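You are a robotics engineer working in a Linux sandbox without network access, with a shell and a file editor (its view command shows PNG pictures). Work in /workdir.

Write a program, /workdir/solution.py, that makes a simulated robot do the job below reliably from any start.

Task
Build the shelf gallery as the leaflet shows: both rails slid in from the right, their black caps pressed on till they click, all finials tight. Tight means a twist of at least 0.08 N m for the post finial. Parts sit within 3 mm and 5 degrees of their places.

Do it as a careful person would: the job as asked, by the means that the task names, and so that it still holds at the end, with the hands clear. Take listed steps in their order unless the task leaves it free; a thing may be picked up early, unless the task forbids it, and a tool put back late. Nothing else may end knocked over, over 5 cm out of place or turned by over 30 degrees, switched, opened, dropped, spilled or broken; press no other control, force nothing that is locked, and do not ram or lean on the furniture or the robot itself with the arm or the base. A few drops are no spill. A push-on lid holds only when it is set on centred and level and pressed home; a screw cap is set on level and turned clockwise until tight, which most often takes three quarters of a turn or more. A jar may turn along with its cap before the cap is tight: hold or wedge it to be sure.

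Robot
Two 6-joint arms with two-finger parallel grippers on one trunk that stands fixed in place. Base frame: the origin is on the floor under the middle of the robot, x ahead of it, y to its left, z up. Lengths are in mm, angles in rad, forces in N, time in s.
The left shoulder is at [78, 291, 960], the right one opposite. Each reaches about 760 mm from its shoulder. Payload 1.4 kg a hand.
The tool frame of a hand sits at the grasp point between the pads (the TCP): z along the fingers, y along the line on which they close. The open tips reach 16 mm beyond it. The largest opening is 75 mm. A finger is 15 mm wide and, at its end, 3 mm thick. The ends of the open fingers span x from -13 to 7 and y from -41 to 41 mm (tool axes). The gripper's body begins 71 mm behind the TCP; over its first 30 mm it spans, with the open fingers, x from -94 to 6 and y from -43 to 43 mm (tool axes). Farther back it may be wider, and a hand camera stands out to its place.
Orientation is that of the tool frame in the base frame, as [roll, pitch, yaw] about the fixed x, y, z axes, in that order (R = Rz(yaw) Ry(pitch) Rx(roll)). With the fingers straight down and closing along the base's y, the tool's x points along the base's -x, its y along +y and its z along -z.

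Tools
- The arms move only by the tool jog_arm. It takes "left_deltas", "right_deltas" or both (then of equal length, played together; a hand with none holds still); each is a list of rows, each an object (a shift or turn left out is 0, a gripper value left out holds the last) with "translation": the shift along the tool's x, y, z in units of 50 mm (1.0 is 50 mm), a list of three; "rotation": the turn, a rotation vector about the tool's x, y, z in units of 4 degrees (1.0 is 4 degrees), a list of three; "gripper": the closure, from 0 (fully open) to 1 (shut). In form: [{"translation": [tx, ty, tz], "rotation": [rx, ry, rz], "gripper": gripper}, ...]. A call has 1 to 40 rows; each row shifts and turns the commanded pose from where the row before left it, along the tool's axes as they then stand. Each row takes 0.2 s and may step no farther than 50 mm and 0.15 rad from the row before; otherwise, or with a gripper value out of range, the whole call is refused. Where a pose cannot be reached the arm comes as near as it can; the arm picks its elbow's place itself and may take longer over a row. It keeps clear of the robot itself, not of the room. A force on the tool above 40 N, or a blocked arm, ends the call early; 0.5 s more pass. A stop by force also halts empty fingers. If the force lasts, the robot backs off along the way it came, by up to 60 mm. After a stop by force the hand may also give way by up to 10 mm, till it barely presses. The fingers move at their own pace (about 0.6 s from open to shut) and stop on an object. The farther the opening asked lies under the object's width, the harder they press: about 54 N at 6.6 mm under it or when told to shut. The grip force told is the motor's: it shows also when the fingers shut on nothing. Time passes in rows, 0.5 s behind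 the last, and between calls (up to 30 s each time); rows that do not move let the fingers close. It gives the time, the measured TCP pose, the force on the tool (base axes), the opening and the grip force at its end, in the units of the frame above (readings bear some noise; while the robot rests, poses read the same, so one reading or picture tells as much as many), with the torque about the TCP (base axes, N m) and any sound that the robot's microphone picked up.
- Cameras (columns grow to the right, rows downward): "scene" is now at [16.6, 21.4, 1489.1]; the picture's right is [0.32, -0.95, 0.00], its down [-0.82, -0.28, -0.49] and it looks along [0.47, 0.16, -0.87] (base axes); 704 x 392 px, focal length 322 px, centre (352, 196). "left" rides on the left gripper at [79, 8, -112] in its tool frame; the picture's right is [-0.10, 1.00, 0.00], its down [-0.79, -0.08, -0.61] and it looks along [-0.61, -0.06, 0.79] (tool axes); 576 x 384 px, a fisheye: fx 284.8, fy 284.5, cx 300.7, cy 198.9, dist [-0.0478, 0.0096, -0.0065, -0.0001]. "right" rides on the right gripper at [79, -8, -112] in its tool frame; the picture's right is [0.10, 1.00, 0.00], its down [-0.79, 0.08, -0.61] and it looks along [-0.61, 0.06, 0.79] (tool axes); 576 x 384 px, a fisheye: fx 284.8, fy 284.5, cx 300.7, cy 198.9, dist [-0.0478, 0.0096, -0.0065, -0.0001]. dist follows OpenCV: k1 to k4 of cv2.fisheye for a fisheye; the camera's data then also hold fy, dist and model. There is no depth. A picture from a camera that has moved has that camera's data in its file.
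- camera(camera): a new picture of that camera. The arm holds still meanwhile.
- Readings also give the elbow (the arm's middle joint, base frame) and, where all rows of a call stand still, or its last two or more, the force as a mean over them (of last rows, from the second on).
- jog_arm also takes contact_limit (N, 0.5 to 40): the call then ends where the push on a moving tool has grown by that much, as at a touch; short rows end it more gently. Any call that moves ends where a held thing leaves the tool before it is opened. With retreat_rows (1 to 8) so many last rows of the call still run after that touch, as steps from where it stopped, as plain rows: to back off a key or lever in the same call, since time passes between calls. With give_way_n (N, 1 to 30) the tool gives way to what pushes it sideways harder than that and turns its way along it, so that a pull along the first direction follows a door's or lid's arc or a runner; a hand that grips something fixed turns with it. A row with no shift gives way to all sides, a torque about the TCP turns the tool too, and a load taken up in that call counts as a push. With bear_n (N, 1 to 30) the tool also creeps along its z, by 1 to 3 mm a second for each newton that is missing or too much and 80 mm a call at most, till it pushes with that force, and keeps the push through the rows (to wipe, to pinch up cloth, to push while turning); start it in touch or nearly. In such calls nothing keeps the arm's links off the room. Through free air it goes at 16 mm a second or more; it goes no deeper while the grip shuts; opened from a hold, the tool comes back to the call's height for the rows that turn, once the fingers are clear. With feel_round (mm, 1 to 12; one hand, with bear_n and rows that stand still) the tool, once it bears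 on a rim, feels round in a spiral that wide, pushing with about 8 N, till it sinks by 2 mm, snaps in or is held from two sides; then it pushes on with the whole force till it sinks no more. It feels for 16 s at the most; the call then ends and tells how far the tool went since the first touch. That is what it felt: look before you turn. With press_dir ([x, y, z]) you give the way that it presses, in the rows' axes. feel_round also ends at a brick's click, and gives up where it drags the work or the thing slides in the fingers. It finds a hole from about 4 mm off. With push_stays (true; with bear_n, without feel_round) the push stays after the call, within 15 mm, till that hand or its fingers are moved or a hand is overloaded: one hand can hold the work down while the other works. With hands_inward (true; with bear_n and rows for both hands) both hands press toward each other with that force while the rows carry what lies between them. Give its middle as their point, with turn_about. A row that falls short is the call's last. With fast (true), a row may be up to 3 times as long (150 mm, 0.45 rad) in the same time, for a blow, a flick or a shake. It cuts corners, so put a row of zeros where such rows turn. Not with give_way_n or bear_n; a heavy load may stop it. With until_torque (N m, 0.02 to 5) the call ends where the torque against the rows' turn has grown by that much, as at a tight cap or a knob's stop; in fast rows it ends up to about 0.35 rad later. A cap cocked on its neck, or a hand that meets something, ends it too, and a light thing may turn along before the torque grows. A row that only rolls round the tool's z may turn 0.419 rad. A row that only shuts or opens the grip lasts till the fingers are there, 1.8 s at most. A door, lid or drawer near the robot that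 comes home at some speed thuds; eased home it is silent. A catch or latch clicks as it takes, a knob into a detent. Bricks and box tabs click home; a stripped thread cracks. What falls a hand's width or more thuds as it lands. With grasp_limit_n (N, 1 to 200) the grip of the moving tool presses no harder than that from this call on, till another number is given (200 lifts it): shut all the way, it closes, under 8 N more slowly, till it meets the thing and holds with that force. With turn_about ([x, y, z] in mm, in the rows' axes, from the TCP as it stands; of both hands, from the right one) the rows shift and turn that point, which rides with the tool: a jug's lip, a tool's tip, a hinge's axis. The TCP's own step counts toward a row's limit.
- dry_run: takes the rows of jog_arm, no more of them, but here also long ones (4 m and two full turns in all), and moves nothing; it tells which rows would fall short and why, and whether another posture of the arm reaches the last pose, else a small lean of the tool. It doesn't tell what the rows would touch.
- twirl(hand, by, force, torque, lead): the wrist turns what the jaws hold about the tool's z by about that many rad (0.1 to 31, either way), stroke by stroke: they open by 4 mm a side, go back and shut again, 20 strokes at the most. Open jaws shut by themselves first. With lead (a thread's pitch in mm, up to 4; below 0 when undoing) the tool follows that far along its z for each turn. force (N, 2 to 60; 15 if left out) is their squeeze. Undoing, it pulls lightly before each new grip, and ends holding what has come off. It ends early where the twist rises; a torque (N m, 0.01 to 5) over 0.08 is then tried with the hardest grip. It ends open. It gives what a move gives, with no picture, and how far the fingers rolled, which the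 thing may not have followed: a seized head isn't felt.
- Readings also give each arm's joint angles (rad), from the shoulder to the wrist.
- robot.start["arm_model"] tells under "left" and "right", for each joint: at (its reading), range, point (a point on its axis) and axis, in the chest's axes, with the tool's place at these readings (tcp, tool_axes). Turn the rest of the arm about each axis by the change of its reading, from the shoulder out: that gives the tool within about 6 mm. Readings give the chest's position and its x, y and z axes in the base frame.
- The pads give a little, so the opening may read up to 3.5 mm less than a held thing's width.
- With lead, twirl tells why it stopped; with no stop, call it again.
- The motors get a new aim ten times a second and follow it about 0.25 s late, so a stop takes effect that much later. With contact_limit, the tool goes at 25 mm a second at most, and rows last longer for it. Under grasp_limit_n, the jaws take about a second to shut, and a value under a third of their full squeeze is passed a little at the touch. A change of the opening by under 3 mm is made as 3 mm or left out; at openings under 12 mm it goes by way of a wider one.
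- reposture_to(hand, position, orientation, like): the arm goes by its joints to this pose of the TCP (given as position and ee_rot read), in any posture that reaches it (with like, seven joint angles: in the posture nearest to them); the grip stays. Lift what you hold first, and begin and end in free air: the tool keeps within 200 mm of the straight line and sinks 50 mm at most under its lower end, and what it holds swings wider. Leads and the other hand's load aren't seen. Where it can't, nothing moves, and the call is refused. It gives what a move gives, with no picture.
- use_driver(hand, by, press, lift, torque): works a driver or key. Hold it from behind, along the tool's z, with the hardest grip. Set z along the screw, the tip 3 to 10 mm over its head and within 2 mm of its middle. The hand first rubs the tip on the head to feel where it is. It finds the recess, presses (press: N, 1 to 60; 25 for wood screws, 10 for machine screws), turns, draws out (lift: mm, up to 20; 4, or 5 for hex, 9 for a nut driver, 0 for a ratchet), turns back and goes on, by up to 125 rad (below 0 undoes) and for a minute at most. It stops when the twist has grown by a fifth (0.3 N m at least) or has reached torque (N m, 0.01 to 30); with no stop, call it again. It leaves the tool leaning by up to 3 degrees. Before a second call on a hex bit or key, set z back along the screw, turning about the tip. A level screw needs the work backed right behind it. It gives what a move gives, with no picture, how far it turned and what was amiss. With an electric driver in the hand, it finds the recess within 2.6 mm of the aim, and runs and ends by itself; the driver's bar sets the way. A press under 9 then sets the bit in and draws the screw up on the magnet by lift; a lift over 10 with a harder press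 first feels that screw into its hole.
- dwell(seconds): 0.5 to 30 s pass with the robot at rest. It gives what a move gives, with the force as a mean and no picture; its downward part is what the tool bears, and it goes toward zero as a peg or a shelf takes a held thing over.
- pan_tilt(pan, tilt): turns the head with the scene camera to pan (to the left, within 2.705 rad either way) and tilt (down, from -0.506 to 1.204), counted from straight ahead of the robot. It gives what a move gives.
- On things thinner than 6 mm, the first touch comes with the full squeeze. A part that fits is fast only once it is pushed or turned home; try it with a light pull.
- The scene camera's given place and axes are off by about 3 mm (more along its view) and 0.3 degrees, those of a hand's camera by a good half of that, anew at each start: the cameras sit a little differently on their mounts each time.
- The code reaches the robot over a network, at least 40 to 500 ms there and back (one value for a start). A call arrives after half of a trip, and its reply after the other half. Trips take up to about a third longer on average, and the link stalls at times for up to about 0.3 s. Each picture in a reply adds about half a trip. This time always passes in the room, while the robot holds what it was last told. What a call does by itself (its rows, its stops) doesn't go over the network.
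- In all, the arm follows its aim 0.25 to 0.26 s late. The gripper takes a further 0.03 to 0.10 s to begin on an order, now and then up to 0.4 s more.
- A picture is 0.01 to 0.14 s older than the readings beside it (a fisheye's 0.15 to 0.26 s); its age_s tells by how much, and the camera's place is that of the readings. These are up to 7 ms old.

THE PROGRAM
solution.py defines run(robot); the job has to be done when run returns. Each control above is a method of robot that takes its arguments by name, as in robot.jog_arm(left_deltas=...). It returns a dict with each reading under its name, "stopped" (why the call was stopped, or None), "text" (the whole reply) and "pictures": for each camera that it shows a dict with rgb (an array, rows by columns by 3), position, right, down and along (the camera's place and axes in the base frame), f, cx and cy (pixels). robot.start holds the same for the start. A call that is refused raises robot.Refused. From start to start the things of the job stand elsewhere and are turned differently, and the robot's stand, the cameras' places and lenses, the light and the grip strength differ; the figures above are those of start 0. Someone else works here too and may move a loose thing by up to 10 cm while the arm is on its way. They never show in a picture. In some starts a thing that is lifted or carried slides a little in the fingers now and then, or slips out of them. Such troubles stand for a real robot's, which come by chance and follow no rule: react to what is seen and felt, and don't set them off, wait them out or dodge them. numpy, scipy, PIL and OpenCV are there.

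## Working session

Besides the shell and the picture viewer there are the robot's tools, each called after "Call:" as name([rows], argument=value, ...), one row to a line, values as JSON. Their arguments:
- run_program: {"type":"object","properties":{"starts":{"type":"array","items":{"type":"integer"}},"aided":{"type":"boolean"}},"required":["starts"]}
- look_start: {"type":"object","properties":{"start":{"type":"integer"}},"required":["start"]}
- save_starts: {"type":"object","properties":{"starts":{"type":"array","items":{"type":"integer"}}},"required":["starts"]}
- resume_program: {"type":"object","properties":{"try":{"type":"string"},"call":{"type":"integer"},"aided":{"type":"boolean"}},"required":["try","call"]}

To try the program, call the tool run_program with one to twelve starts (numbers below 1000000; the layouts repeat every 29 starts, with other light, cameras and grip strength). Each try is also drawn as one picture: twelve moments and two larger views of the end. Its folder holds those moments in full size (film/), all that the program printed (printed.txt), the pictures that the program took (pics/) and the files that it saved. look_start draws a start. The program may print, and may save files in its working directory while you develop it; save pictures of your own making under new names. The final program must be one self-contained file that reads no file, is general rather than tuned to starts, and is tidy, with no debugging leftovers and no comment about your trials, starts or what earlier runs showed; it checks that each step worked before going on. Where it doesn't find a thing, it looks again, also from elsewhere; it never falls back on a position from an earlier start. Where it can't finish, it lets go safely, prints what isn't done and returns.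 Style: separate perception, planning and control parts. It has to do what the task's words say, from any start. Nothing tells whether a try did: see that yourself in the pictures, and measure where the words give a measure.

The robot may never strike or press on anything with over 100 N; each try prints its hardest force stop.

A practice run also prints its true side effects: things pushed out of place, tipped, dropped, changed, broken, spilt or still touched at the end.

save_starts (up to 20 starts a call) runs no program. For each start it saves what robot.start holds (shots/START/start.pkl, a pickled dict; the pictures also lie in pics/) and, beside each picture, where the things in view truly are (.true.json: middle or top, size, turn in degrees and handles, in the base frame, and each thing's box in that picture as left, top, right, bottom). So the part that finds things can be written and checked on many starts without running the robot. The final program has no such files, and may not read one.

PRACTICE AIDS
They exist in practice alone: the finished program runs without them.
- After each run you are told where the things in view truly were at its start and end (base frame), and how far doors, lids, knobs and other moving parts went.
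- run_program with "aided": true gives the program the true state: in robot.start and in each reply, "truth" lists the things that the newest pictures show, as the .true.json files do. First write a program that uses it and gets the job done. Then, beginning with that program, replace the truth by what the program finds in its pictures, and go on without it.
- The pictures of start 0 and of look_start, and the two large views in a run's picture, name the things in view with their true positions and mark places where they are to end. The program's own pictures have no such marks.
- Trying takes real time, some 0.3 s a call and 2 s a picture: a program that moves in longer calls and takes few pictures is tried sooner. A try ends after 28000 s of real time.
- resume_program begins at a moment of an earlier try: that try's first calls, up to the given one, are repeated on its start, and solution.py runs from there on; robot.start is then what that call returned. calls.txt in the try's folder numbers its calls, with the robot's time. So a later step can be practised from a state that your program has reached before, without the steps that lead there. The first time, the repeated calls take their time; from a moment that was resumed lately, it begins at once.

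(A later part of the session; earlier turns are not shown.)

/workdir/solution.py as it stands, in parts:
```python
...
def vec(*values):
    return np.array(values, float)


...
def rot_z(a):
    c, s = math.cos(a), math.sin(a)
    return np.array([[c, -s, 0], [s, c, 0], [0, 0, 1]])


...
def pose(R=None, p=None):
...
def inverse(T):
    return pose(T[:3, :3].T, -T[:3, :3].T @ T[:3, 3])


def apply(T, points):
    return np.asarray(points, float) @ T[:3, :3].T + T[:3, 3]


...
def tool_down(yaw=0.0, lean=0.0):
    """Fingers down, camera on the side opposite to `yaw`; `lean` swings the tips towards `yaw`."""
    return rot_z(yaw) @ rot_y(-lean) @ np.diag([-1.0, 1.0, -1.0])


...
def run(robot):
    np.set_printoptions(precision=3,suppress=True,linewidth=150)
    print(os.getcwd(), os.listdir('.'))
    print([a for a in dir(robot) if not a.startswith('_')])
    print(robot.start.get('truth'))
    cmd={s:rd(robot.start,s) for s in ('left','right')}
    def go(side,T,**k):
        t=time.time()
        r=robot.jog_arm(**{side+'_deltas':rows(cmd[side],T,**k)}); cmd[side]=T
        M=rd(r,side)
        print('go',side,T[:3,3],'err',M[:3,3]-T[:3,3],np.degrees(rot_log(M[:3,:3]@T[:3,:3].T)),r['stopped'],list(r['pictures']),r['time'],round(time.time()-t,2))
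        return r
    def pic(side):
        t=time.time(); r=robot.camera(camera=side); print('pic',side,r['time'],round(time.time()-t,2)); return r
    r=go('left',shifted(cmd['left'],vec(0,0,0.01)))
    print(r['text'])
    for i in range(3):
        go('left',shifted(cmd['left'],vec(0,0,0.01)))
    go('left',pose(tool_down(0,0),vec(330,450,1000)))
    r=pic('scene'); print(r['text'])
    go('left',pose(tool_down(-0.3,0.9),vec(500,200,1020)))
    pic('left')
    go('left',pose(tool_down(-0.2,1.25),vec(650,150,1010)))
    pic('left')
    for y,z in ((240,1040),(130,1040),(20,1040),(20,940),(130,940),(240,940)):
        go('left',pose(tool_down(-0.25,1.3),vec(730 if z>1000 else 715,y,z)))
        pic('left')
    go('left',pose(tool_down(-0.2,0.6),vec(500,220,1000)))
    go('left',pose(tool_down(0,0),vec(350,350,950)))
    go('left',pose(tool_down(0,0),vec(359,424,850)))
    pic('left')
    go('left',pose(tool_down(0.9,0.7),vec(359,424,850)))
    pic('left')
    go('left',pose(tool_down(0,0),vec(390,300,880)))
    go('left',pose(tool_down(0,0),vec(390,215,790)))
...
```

Call:
run_program(starts=[0], aided=true)

```text
start 0: the program crashed; ended at 9 s after 6 calls; force stops 0; side effects: none; picture: runs/005_start0/film.png
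truly, at the start (base frame, mm): oak shelf board middle [568.0, 107.0, 742.0], turned -100.0 degrees; gallery post middle [630.0, 388.0, 778.0], turned 119.0 degrees; gallery post middle [767.0, 388.0, 778.0], turned -156.0 degrees; gallery post middle [359.0, 424.0, 778.0], turned 55.0 degrees; gallery post middle [467.0, 518.0, 778.0], turned 90.0 degrees; gallery post middle [519.0, 359.0, 778.0], turned 173.0 degrees; gallery rail middle [358.0, -45.0, 750.0], turned -179.0 degrees; gallery rail middle [408.0, -44.0, 750.0], turned -179.0 degrees; post finial middle [482.0, -187.0, 740.0], turned -82.0 degrees; post finial middle [525.0, -151.0, 740.0], turned 68.0 degrees; post finial middle [564.0, -239.0, 740.0], turned 49.0 degrees; post finial middle [686.0, -158.0, 740.0], turned 144.0 degrees; post finial middle [570.0, -313.0, 740.0], turned -33.0 degrees; rail end cap middle [365.0, 221.0, 746.0], turned 166.0 degrees; rail end cap middle [414.0, 209.0, 746.0], turned 166.0 degrees; end cap rest middle [391.0, 215.0, 735.0], turned -104.0 degrees
truly, at the end (base frame, mm): oak shelf board middle [568.0, 107.0, 742.0], turned -100.0 degrees; gallery post middle [630.0, 388.0, 778.0], turned 119.0 degrees; gallery post middle [767.0, 388.0, 778.0], turned -156.0 degrees; gallery post middle [359.0, 424.0, 778.0], turned 55.0 degrees; gallery post middle [467.0, 518.0, 778.0], turned 90.0 degrees; gallery post middle [519.0, 359.0, 778.0], turned 173.0 degrees; gallery rail middle [358.0, -45.0, 750.0], turned -179.0 degrees; gallery rail middle [408.0, -44.0, 750.0], turned -179.0 degrees; post finial middle [482.0, -187.0, 740.0], turned -82.0 degrees; post finial middle [525.0, -151.0, 740.0], turned 68.0 degrees; post finial middle [564.0, -239.0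, 740.0], turned 49.0 degrees; post finial middle [686.0, -158.0, 740.0], turned 144.0 degrees; post finial middle [570.0, -313.0, 740.0], turned -33.0 degrees; rail end cap middle [365.0, 221.0, 746.0], turned 166.0 degrees; rail end cap middle [414.0, 209.0, 746.0], turned 166.0 degrees; post holder middle [550.0, 455.0, 742.0], turned -90.0 degrees
oot_top_z': [728.0, 752.0]}, {'name': 'post finial', 'centre': [570.0, -313.0, 740.0], 'size': [21.0, 21.0, 32.0], 'yaw': -33.0, 'tilt': 96, 'foot_top_z': [728.0, 752.0]}, {'name': 'rail end cap', 'centre': [365.0, 221.0, 746.0], 'size': [16.0, 15.0, 24.0], 'yaw': 166.0, 'tilt': 90, 'foot_top_z': [737.0, 755.0]}, {'name': 'rail end cap', 'centre': [414.0, 209.0, 746.0], 'size': [16.0, 15.0, 24.0], 'yaw': 166.0, 'tilt': 90, 'foot_top_z': [737.0, 755.0]}, {'name': 'end cap rest', 'centre': [391.0, 215.0, 735.0], 'size': [40.0, 90.0, 11.0], 'yaw': -104.0, 'tilt': 0, 'foot_top_z': [730.0, 740.0]}]
go left [297.2  151.5  999.21] err [ 0.   -0.1   0.09] [ 0.    -0.    -0.115] None [] 1.0 0.27
time: 1.0
left_position: [297.2, 151.4, 999.3]
left_ee_rot: [3.14, 0.0, 3.138]
left_wrist_force: [0.4, 0.0, -0.1]
left_mean force: [0.04, 0.01, -0.03]
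left_torque: [-0.03, -0.01, -0.01]
left_finger_gap: 74.9
left_finger_force: 0.2
left_joint angles: [0.487, 0.178, 0.0, 1.555, 1.41, 1.573, 0.485]
left_elbow: [118.9, 269.0, 1219.9]
right_position: [335.3, -513.7, 950.8]
right_ee_rot: [-3.128, 0.0, 3.14]
right_wrist_force: [0.0, -0.2, 0.4]
right_mean force: [-0.25, 0.08, -0.03]
right_torque: [0.0, -0.04, -0.01]
right_finger_gap: 74.9
right_finger_force: 0.0
right_joint angles: [-0.585, 0.431, 0.0, 1.414, 1.288, 1.583, -0.583]
right_elbow: [169.0, -372.0, 1200.1]
left joints allow a turn about the tool's z of: [2.618, -1.571]
chest position: [-0.0, -0.1, 960.0]
chest axes: [[1.0, 0.0, 0.0], [0.0, 1.0, 0.0], [0.0, 0.0, 1.0]]
head pan, tilt: [0.33, 1.054]
go left [297.2  151.5  999.22] err [ 0.   -0.1  -0.02] [ 0.    -0.    -0.115] None [] 2.2 0.26
go left [297.2  151.5  999.23] err [ 0.   -0.1  -0.03] [ 0.    -0.    -0.115] None [] 3.5 0.33
go left [297.2  151.5  999.24] err [ 0.   -0.1  -0.04] [ 0.    -0.    -0.115] None [] 4.6 0.25
go left [ 330.  450. 1000.] err [ 0.2  0.5 -1.4] [ 0.779 -0.    -0.034] None [] 7.8 0.69
Traceback (most recent call last):
  File "solution.py", line 198, in run
    r=pic('scene'); print(r['text'])
  File "solution.py", line 192, in pic
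    t=time.time(); r=robot.camera(camera=side); print('pic',side,r['time'],round(time.time()-t,2)); return r
                                                                 ~^^^^^^^^
KeyError: 'time'
```

```bash
cd /workdir; head -c 1500 runs/005_start0/printed.txt; ls runs/005_start0 runs/005_start0/*; cat runs/005_start0/calls.txt | cut -c1-200
python3 - <<'E'
s=open('/workdir/solution.py').read()
s=s.replace("print('pic',side,r['time'],","print('pic',side,")
s=s.replace("    print(robot.start.get('truth'))\n","")
s=s.replace("""    go('left',pose(tool_down(-0.2,1.25),vec(650,150,1010)))
    pic('left')
    for y,z in ((240,1040),(130,1040),(20,1040),(20,940),(130,940),(240,940)):
        go('left',pose(tool_down(-0.25,1.3),vec(730 if z>1000 else 715,y,z)))
""","""    go('left',pose(tool_down(-0.2,1.0),vec(650,150,980)))
    pic('left')
    for x,y,z in ((745,260,1000),(735,130,1000),(700,20,1000),(700,20,920),(735,130,920),(745,260,920)):
        go('left',pose(tool_down(-0.2,1.25),vec(x,y,z)))
""")
open('/workdir/solution.py','w').write(s)
E
```

```text
/workdir/runs/005_start0 ['.link', 'solution.py', 'printed.txt', 'pics']
['Refused', 'start']
[{'name': 'oak shelf board', 'centre': [568.0, 107.0, 742.0], 'size': [400.0, 140.0, 24.0], 'yaw': -100.0, 'tilt': 0, 'foot_top_z': [730.0, 754.0]}, {'name': 'gallery post', 'centre': [630.0, 388.0, 778.0], 'size': [24.0, 24.0, 96.0], 'yaw': 119.0, 'tilt': 0, 'foot_top_z': [730.0, 826.0]}, {'name': 'gallery post', 'centre': [767.0, 388.0, 778.0], 'size': [24.0, 24.0, 96.0], 'yaw': -156.0, 'tilt': 0, 'foot_top_z': [730.0, 826.0]}, {'name': 'gallery post', 'centre': [359.0, 424.0, 778.0], 'size': [24.0, 24.0, 96.0], 'yaw': 55.0, 'tilt': 0, 'foot_top_z': [730.0, 826.0]}, {'name': 'gallery post', 'centre': [467.0, 518.0, 778.0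], 'size': [24.0, 24.0, 96.0], 'yaw': 90.0, 'tilt': 0, 'foot_top_z': [730.0, 826.0]}, {'name': 'gallery post', 'centre': [519.0, 359.0, 778.0], 'size': [24.0, 24.0, 96.0], 'yaw': 173.0, 'tilt': 0, 'foot_top_z': [730.0, 826.0]}, {'name': 'gallery rail', 'centre': [358.0, -45.0, 750.0], 'size': [16.0, 16.0, 363.0], 'yaw': -179.0, 'tilt': 90, 'foot_top_z': [741.0, 759.0]}, {'name': 'gallery rail', 'centre': [408.0, -44.0, 750.0], 'size': [16.0, 16.0, 363.0], 'yaw': -179.0, 'tilt': 90, 'foot_top_z': [741.0, 759.0]}, {'name': 'post finial', 'centre': [482.0, -187.0, 740.0], 'size': [21.0, 21.0, 32.0], 'yaw': -82.0, 'tilt': 96, 'foot_top_z': [728.0, 752.0]}, {'name': 'post finial', 'centre': [525.0, -151.0, 740.0], 'size': [21.0, 21.0, 32.0], 'yaw': 68.0, 'tilt': 96, 'fooruns/005_start0/calls.txt
runs/005_start0/film.png
runs/005_start0/printed.txt
runs/005_start0/solution.py

runs/005_start0:
calls.txt
film
film.png
pics
printed.txt
solution.py

runs/005_start0/film:
00_0s.png
01_0s.png
02_8s.png
03_8s.png
04_8s.png
05_8s.png
06_8s.png
07_8s.png
08_8s.png
09_8s.png
10_9s.png
11_9s.png

runs/005_start0/pics:
000_left.json
000_left.png
000_right.json
000_right.png
000_scene.json
000_scene.png
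007_scene.json
007_scene.png
1 1.0 s jog_arm
2 2.2 s jog_arm
3 3.5 s jog_arm
4 4.6 s jog_arm
5 7.8 s jog_arm
6 8.3 s camera
```

Call:
run_program(starts=[0])

```text
start 0: the program ran to its end; ended at 71 s after 43 calls; force stops 0; side effects: none; picture: runs/006_start0/film.png
truly, at the start (base frame, mm): oak shelf board middle [568.0, 107.0, 742.0], turned -100.0 degrees; gallery post middle [630.0, 388.0, 778.0], turned 119.0 degrees; gallery post middle [767.0, 388.0, 778.0], turned -156.0 degrees; gallery post middle [359.0, 424.0, 778.0], turned 55.0 degrees; gallery post middle [467.0, 518.0, 778.0], turned 90.0 degrees; gallery post middle [519.0, 359.0, 778.0], turned 173.0 degrees; gallery rail middle [358.0, -45.0, 750.0], turned -179.0 degrees; gallery rail middle [408.0, -44.0, 750.0], turned -179.0 degrees; post finial middle [482.0, -187.0, 740.0], turned -82.0 degrees; post finial middle [525.0, -151.0, 740.0], turned 68.0 degrees; post finial middle [564.0, -239.0, 740.0], turned 49.0 degrees; post finial middle [686.0, -158.0, 740.0], turned 144.0 degrees; post finial middle [570.0, -313.0, 740.0], turned -33.0 degrees; rail end cap middle [365.0, 221.0, 746.0], turned 166.0 degrees; rail end cap middle [414.0, 209.0, 746.0], turned 166.0 degrees; end cap rest middle [391.0, 215.0, 735.0], turned -104.0 degrees
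truly, at the end (base frame, mm): oak shelf board middle [568.0, 107.0, 742.0], turned -100.0 degrees; gallery post middle [630.0, 388.0, 778.0], turned 119.0 degrees; gallery post middle [767.0, 388.0, 778.0], turned -156.0 degrees; gallery post middle [359.0, 424.0, 778.0], turned 55.0 degrees; gallery post middle [467.0, 518.0, 778.0], turned 90.0 degrees; gallery post middle [519.0, 359.0, 778.0], turned 173.0 degrees; gallery rail middle [358.0, -45.0, 750.0], turned -179.0 degrees; gallery rail middle [408.0, -44.0, 750.0], turned -179.0 degrees; post finial middle [482.0, -187.0, 740.0], turned -82.0 degrees; post finial middle [525.0, -151.0, 740.0], turned 68.0 degrees; post finial middle [564.0, -239.0, 740.0], turned 49.0 degrees; post finial middle [686.0, -158.0, 740.0], turned 144.0 degrees; post finial middle [570.0, -313.0, 740.0], turned -33.0 degrees; rail end cap middle [365.0, 221.0, 746.0], turned 166.0 degrees; rail end cap middle [414.0, 209.0, 746.0], turned 166.0 degrees; rail rest middle [384.0, -48.0, 740.0], turned -89.0 degrees
0]]
head pan, tilt: [0.33, 1.054]
go left [297.2  151.5  999.22] err [ 0.   -0.1  -0.02] [ 0.    -0.    -0.115] None [] 2.2 0.29
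go left [297.2  151.5  999.23] err [ 0.   -0.1  -0.03] [ 0.    -0.    -0.115] None [] 3.4 0.3
go left [297.2  151.5  999.24] err [ 0.   -0.1  -0.04] [ 0.    -0.    -0.115] None [] 4.6 0.29
go left [ 330.  450. 1000.] err [-0.9  0.  -1. ] [ 0.722  0.229 -0.035] None [] 7.8 0.77
pic scene 0.62
taken
go left [ 500.  200. 1020.] err [ 1.1 -1.7  2.5] [ 0.02  -0.126 -0.134] None [] 11.8 0.83
pic left 0.7
go left [650. 150. 980.] err [-0.6  0.9  2.1] [ 0.012 -0.003 -0.014] None [] 14.7 0.66
pic left 0.69
go left [ 745.  260. 1000.] err [-0.3 -1.7  0. ] [-0.03   0.181  0.172] None [] 17.4 0.57
pic left 0.64
go left [ 735.  130. 1000.] err [-0.1 -1.3  3.3] [-0.04  -0.05  -0.121] None [] 20.1 0.62
pic left 0.78
go left [ 700.   20. 1000.] err [ 0.6 -0.5  4.2] [-0.133 -0.149 -0.166] None [] 22.7 0.44
pic left 0.62
go left [700.  20. 920.] err [ 1.4 -2.4  4.7] [-0.133 -0.149 -0.224] None [] 25.0 0.44
pic left 0.65
go left [735. 130. 920.] err [ 0.1 -0.6 -5.5] [-0.033  0.649  0.187] None [] 27.5 0.55
pic left 0.64
go left [745. 260. 920.] err [ 0.5 -0.9 -6.6] [-0.14   0.786  0.094] None [] 30.2 0.53
pic left 0.68
go left [ 500.  220. 1000.] err [ 1.5 -0.2 -3.8] [-0.109  0.315 -0.494] None [] 33.6 0.83
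go left [350. 350. 950.] err [ 2.7 -1.5  2.1] [-0.206 -0.515 -0.092] None [] 36.0 0.6
go left [359. 424. 850.] err [ 0.5 -2.8  2.6] [ 0.205 -0.23  -0.205] None [] 38.0 0.58
pic left 0.71
go left [359. 424. 850.] err [ 0.1 -0.9  0.2] [-0.016  0.439 -0.145] None [] 41.8 0.74
pic left 0.81
go left [390. 300. 880.] err [0.  0.  0.9] [ 0.379 -0.228  0.493] None [] 45.5 0.75
go left [390. 215. 790.] err [-0.3 -0.6  3. ] [ 0.091 -0.229 -0.034] None [] 47.5 0.5
pic left 0.77
go left [390. 215. 800.] err [-0.1 -1.  -1.3] [0.004 0.304 0.271] None [] 51.3 0.77
pic left 0.74
go left [530. 190. 800.] err [-0.6 -0.3  1.3] [-0.14  -0.264 -0.299] None [] 54.9 0.68
pic left 0.71
go left [390. 300. 950.] err [-0.5 -0.6  0.1] [ 0.091  0.401 -0.034] None [] 58.2 0.83
go right [ 400. -200.  950.] err [-2.  -0.6 -0.5] [0.206 0.115 0.206] None [] 61.4 0.82
go right [ 490. -187.  780.] err [-2.   0.5  1.7] [-0.067  0.339 -0.03 ] None [] 63.8 0.73
pic right 0.64
go right [ 490. -187.  810.] err [ 0.7  0.  -0.9] [-0.27   0.222 -0.089] None [] 67.0 0.68
pic right 0.71
go right [ 390. -215.  790.] err [-0.4 -0.5  1. ] [-0.091 -0.172  0.378] None [] 70.4 0.64
pic right 0.6
```

```bash
cd /workdir; ls runs/006_start0/pics/*.png; cat > mont.py <<'E'
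import sys
from PIL import Image, ImageDraw
def mont(files,out,cols=2,scale=1.4,rot=True,crop=None):
    ims=[]
    for f in files:
        im=Image.open(f).convert('RGB')
        if rot and ('left' in f.split('/')[-1] or 'right' in f.split('/')[-1]): im=im.rotate(180)
        if crop: im=im.crop(crop)
        im=im.resize((int(im.width*scale),int(im.height*scale)),Image.LANCZOS)
        ImageDraw.Draw(im).text((3,3),f.split('/')[-1],fill=(255,255,0))
        ims.append(im)
    w=max(i.width for i in ims);h=max(i.height for i in ims)
    W=Image.new('RGB',(w*cols,h*((len(ims)+cols-1)//cols)))
    for k,im in enumerate(ims): W.paste(im,((k%cols)*w,(k//cols)*h))
    W.save(out)
if __name__=='__main__':
    import argparse
    a=argparse.ArgumentParser();a.add_argument('files',nargs='+');a.add_argument('-o',default='v/a.png');a.add_argument('-c',type=int,default=2);a.add_argument('-s',type=float,default=1.4);a.add_argument('-k',default=None)
    a=a.parse_args(); mont(a.files,a.o,a.c,a.s,crop=tuple(map(int,a.k.split(','))) if a.k else None)
E
python3 mont.py $(ls runs/006_start0/pics/0*_left.png | sed -n 4,9p) -c 2 -s 1.5 -k 30,70,546,384
```

```text
runs/006_start0/pics/000_left.png
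runs/006_start0/pics/000_right.png
runs/006_start0/pics/000_scene.png
runs/006_start0/pics/007_scene.png
runs/006_start0/pics/009_left.png
runs/006_start0/pics/012_left.png
runs/006_start0/pics/014_left.png
runs/006_start0/pics/017_left.png
runs/006_start0/pics/019_left.png
runs/006_start0/pics/021_left.png
runs/006_start0/pics/024_left.png
runs/006_start0/pics/026_left.png
runs/006_start0/pics/032_left.png
runs/006_start0/pics/035_left.png
runs/006_start0/pics/039_left.png
runs/006_start0/pics/041_left.png
runs/006_start0/pics/044_left.png
runs/006_start0/pics/049_right.png
runs/006_start0/pics/052_right.png
runs/006_start0/pics/054_right.png
```

View /workdir/v/a.png

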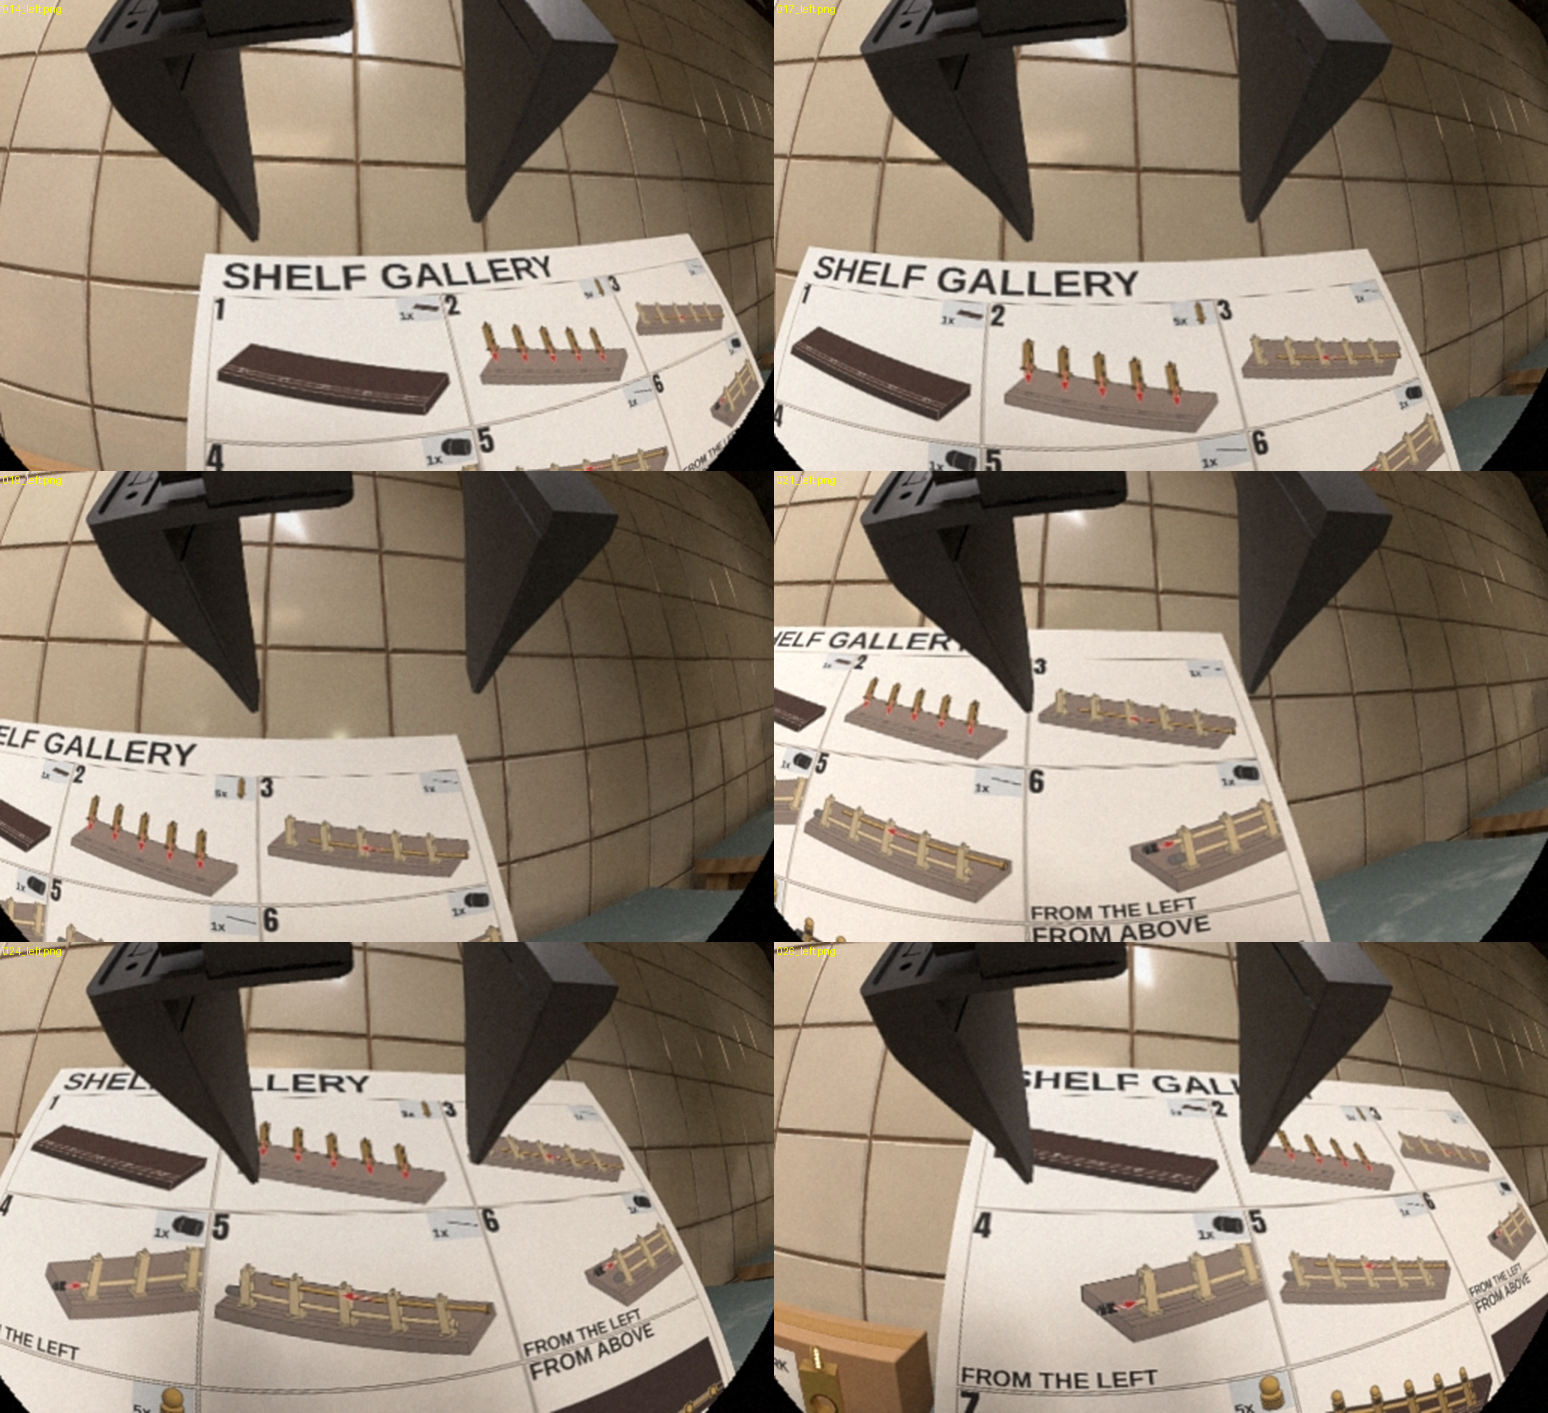

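```bash
cd /workdir; P=runs/006_start0/pics; python3 mont.py $P/012_left.png $P/032_left.png $P/035_left.png $P/039_left.png $P/041_left.png $P/044_left.png -c 2 -s 1.5 -k 30,70,546,384;  python3 mont.py $P/049_right.png $P/052_right.png $P/054_right.png $P/007_scene.png -o v/b.png -c 2 -s 1.5 -k 30,70,546,384
```

```text
(no output)
```

View /workdir/v/a.png

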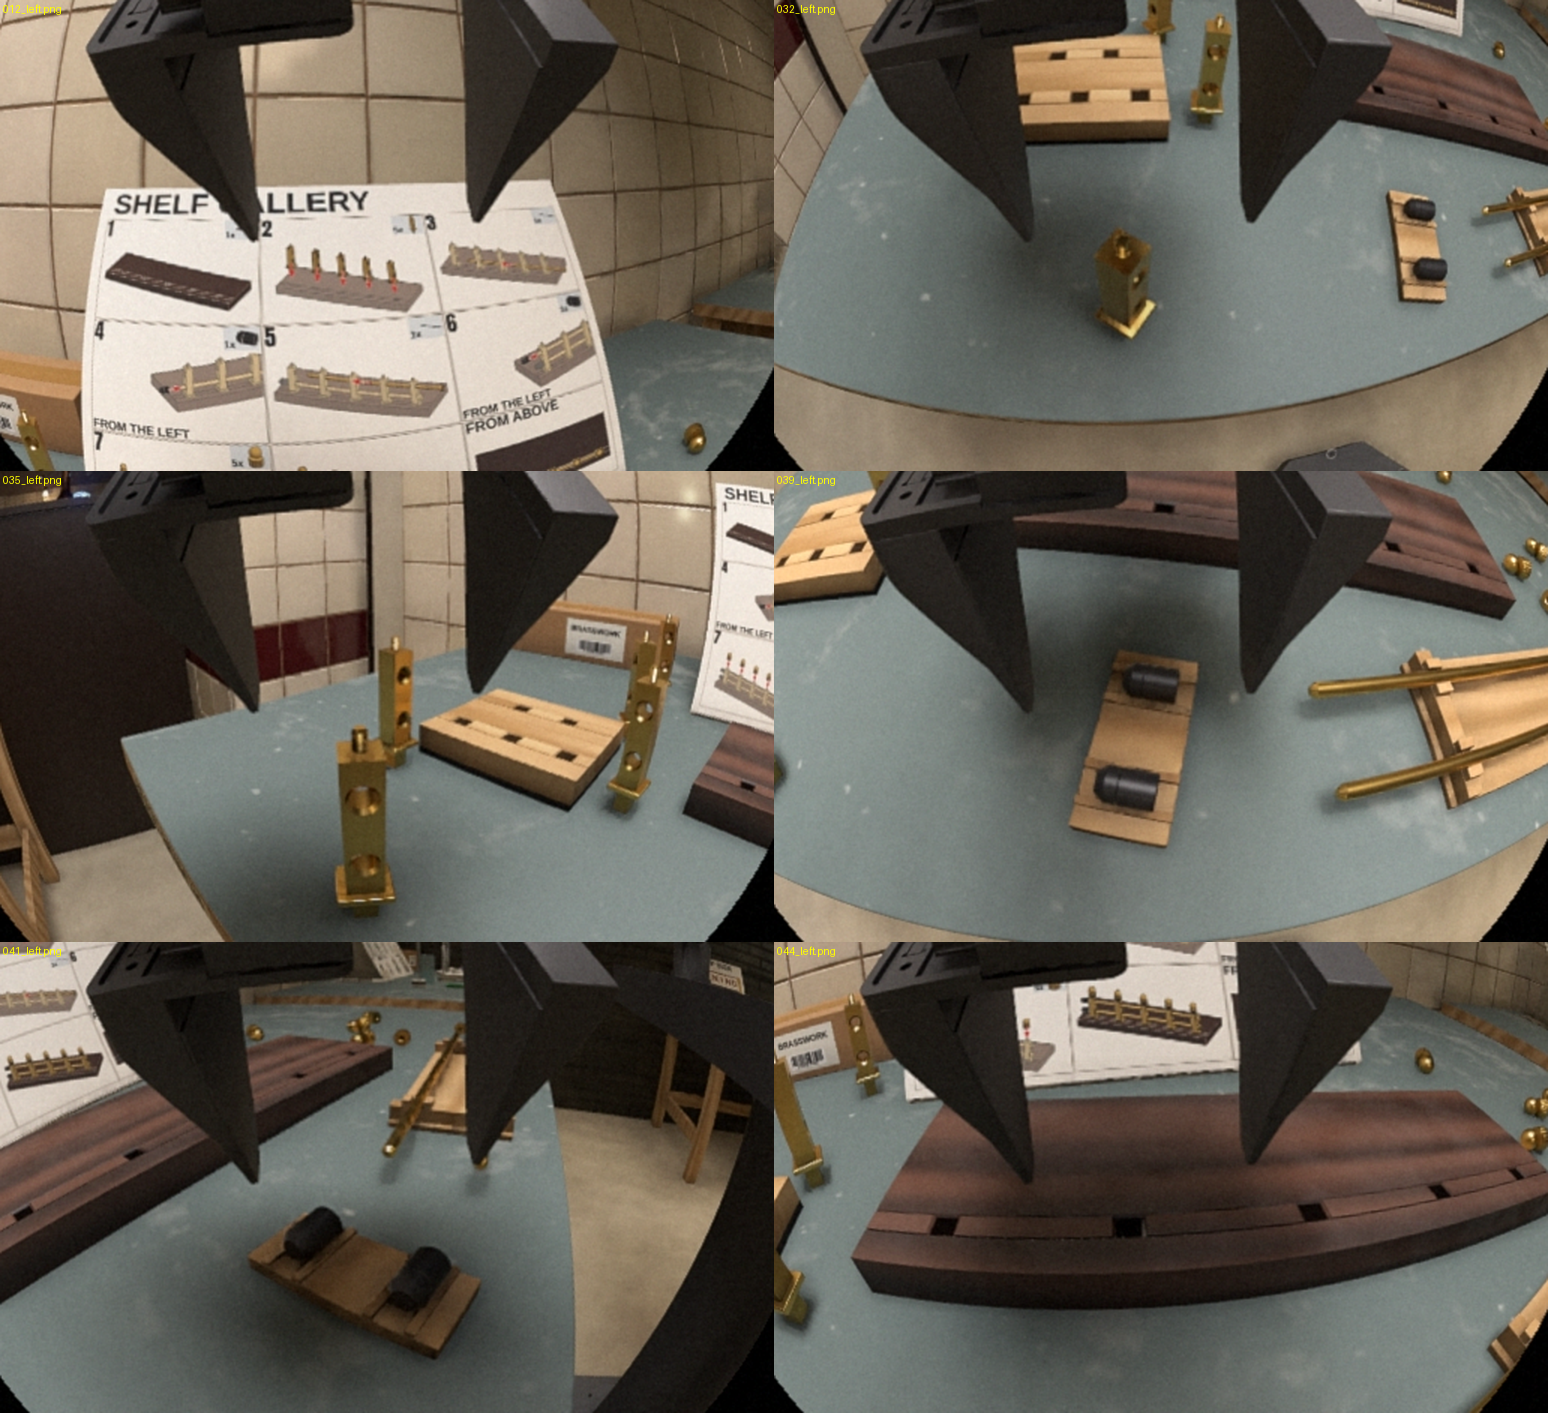

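View /workdir/v/b.png

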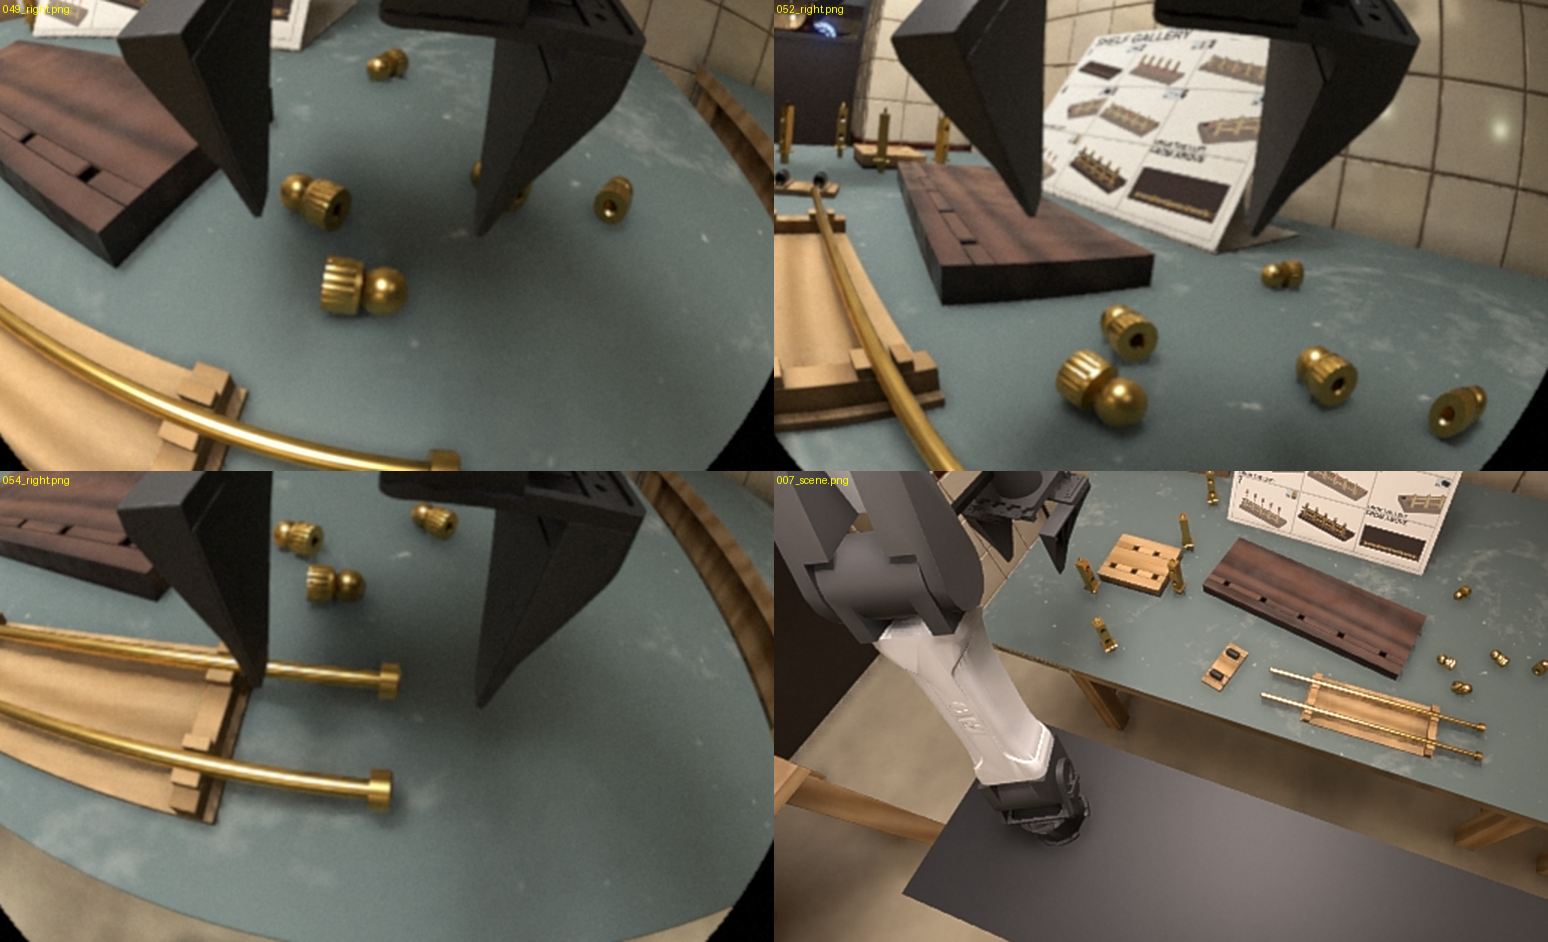

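```bash
cd /workdir
cat > src/cam.py <<'E'


# ----------------------------------------------------------------------------
# Perception: camera model
# ----------------------------------------------------------------------------
class Lens:
    """Pinhole or fisheye projection between camera axes (right, down, along) and pixels."""

    def __init__(self, picture):
        self.f = vec(picture["f"], picture.get("fy", picture["f"]))
        self.centre = vec(picture["cx"], picture["cy"]) - 0.5
        self.dist = np.asarray(picture["dist"], float) if picture.get("model") == "fisheye" else None
        self.height, self.width = picture["rgb"].shape[:2]

    def _bend(self, theta):
        t = theta * theta
        k = self.dist
        return theta * (1 + t * (k[0] + t * (k[1] + t * (k[2] + t * k[3]))))

    def project(self, p):
        if self.dist is None:
            return p[..., :2] / np.maximum(p[..., 2:], 1e-3) * self.f + self.centre
        r = np.maximum(np.hypot(p[..., 0], p[..., 1]), 1e-9)
        theta = np.arctan2(r, p[..., 2])
        radius = self._bend(np.minimum(theta, 1.3)) + np.maximum(theta - 1.3, 0)
        return p[..., :2] * (radius / r)[..., None] * self.f + self.centre

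    def rays(self, uv):
        m = (np.asarray(uv, float) - self.centre) / self.f
        if self.dist is None:
            d = np.concatenate([m, np.ones(m.shape[:-1] + (1,))], -1)
            return d / np.linalg.norm(d, axis=-1, keepdims=True)
        r = np.maximum(np.linalg.norm(m, axis=-1), 1e-9)
        table = np.linspace(0, 1.4, 700)
        theta = np.interp(r, self._bend(table), table)
        return np.concatenate([m * (np.sin(theta) / r)[..., None], np.cos(theta)[..., None]], -1)


def reported_camera_pose(picture):
    axes = np.column_stack([picture["right"], picture["down"], picture["along"]])
    u, _, vt = np.linalg.svd(axes)
    return pose(u @ vt, picture["position"])
E
cat > dev.py <<'E'
import sys,json,pickle,glob,os
import numpy as np, cv2
from PIL import Image
np.set_printoptions(precision=3,suppress=True,linewidth=170)
for f in ('kin','cam'):
    exec(open(f'/workdir/src/{f}.py').read())
def loadpic(path):
    p=json.load(open(path[:-4]+'.json')); p['rgb']=np.array(Image.open(path).convert('RGB')); return p
def boxedges(sx,sy,z0,z1,cx=0,cy=0):
    c=[(cx-sx/2,cy-sy/2),(cx+sx/2,cy-sy/2),(cx+sx/2,cy+sy/2),(cx-sx/2,cy+sy/2)]
    E=[]
    for i in range(4):
        a,b=c[i],c[(i+1)%4]
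        E+=[((*a,z0),(*b,z0)),((*a,z1),(*b,z1)),((*a,z0),(*a,z1))]
    return np.array(E,float)
def drawedges(img,lens,C,E,s,col=(0,255,0)):
    for a,b in E:
        P=np.linspace(a,b,20); uv=lens.project(apply(inverse(C),P))
        cv2.polylines(img,[np.round(((uv+.5)*s-.5)*16).astype(np.int32)],False,col,1,cv2.LINE_AA,4)
def big(p,s): return cv2.resize(p['rgb'],None,fx=s,fy=s,interpolation=cv2.INTER_CUBIC)
def tile(ims,cols,out):
    h=max(i.shape[0] for i in ims);w=max(i.shape[1] for i in ims)
    W=np.zeros((h*((len(ims)+cols-1)//cols),w*cols,3),np.uint8)
    for k,i in enumerate(ims): W[(k//cols)*h:(k//cols)*h+i.shape[0],(k%cols)*w:(k%cols)*w+i.shape[1]]=i
    Image.fromarray(W).save(out)
E
cat > t1.py <<'E'
from dev import *
ims=[]
th=json.load(open('shots/0/pics/000_scene.true.json'))['things']
for n in ('000_left','044_left','032_left','035_left','049_right','052_right'):
    p=loadpic(f'runs/006_start0/pics/{n}.png'); L=Lens(p); C=reported_camera_pose(p); im=big(p,1.35)
    for t in th:
        if t['tilt']==0:
            T=pose(rot_z(math.radians(t['yaw'])),t['centre']); s=t['size']
            E=boxedges(s[0],s[1],-s[2]/2,s[2]/2)
            drawedges(im,L,C,apply(T,E),1.35)
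    ims.append(im[::-1,::-1])
tile(ims,2,'v/a.png')
E
python3 t1.py
```

```text
(no output)
```

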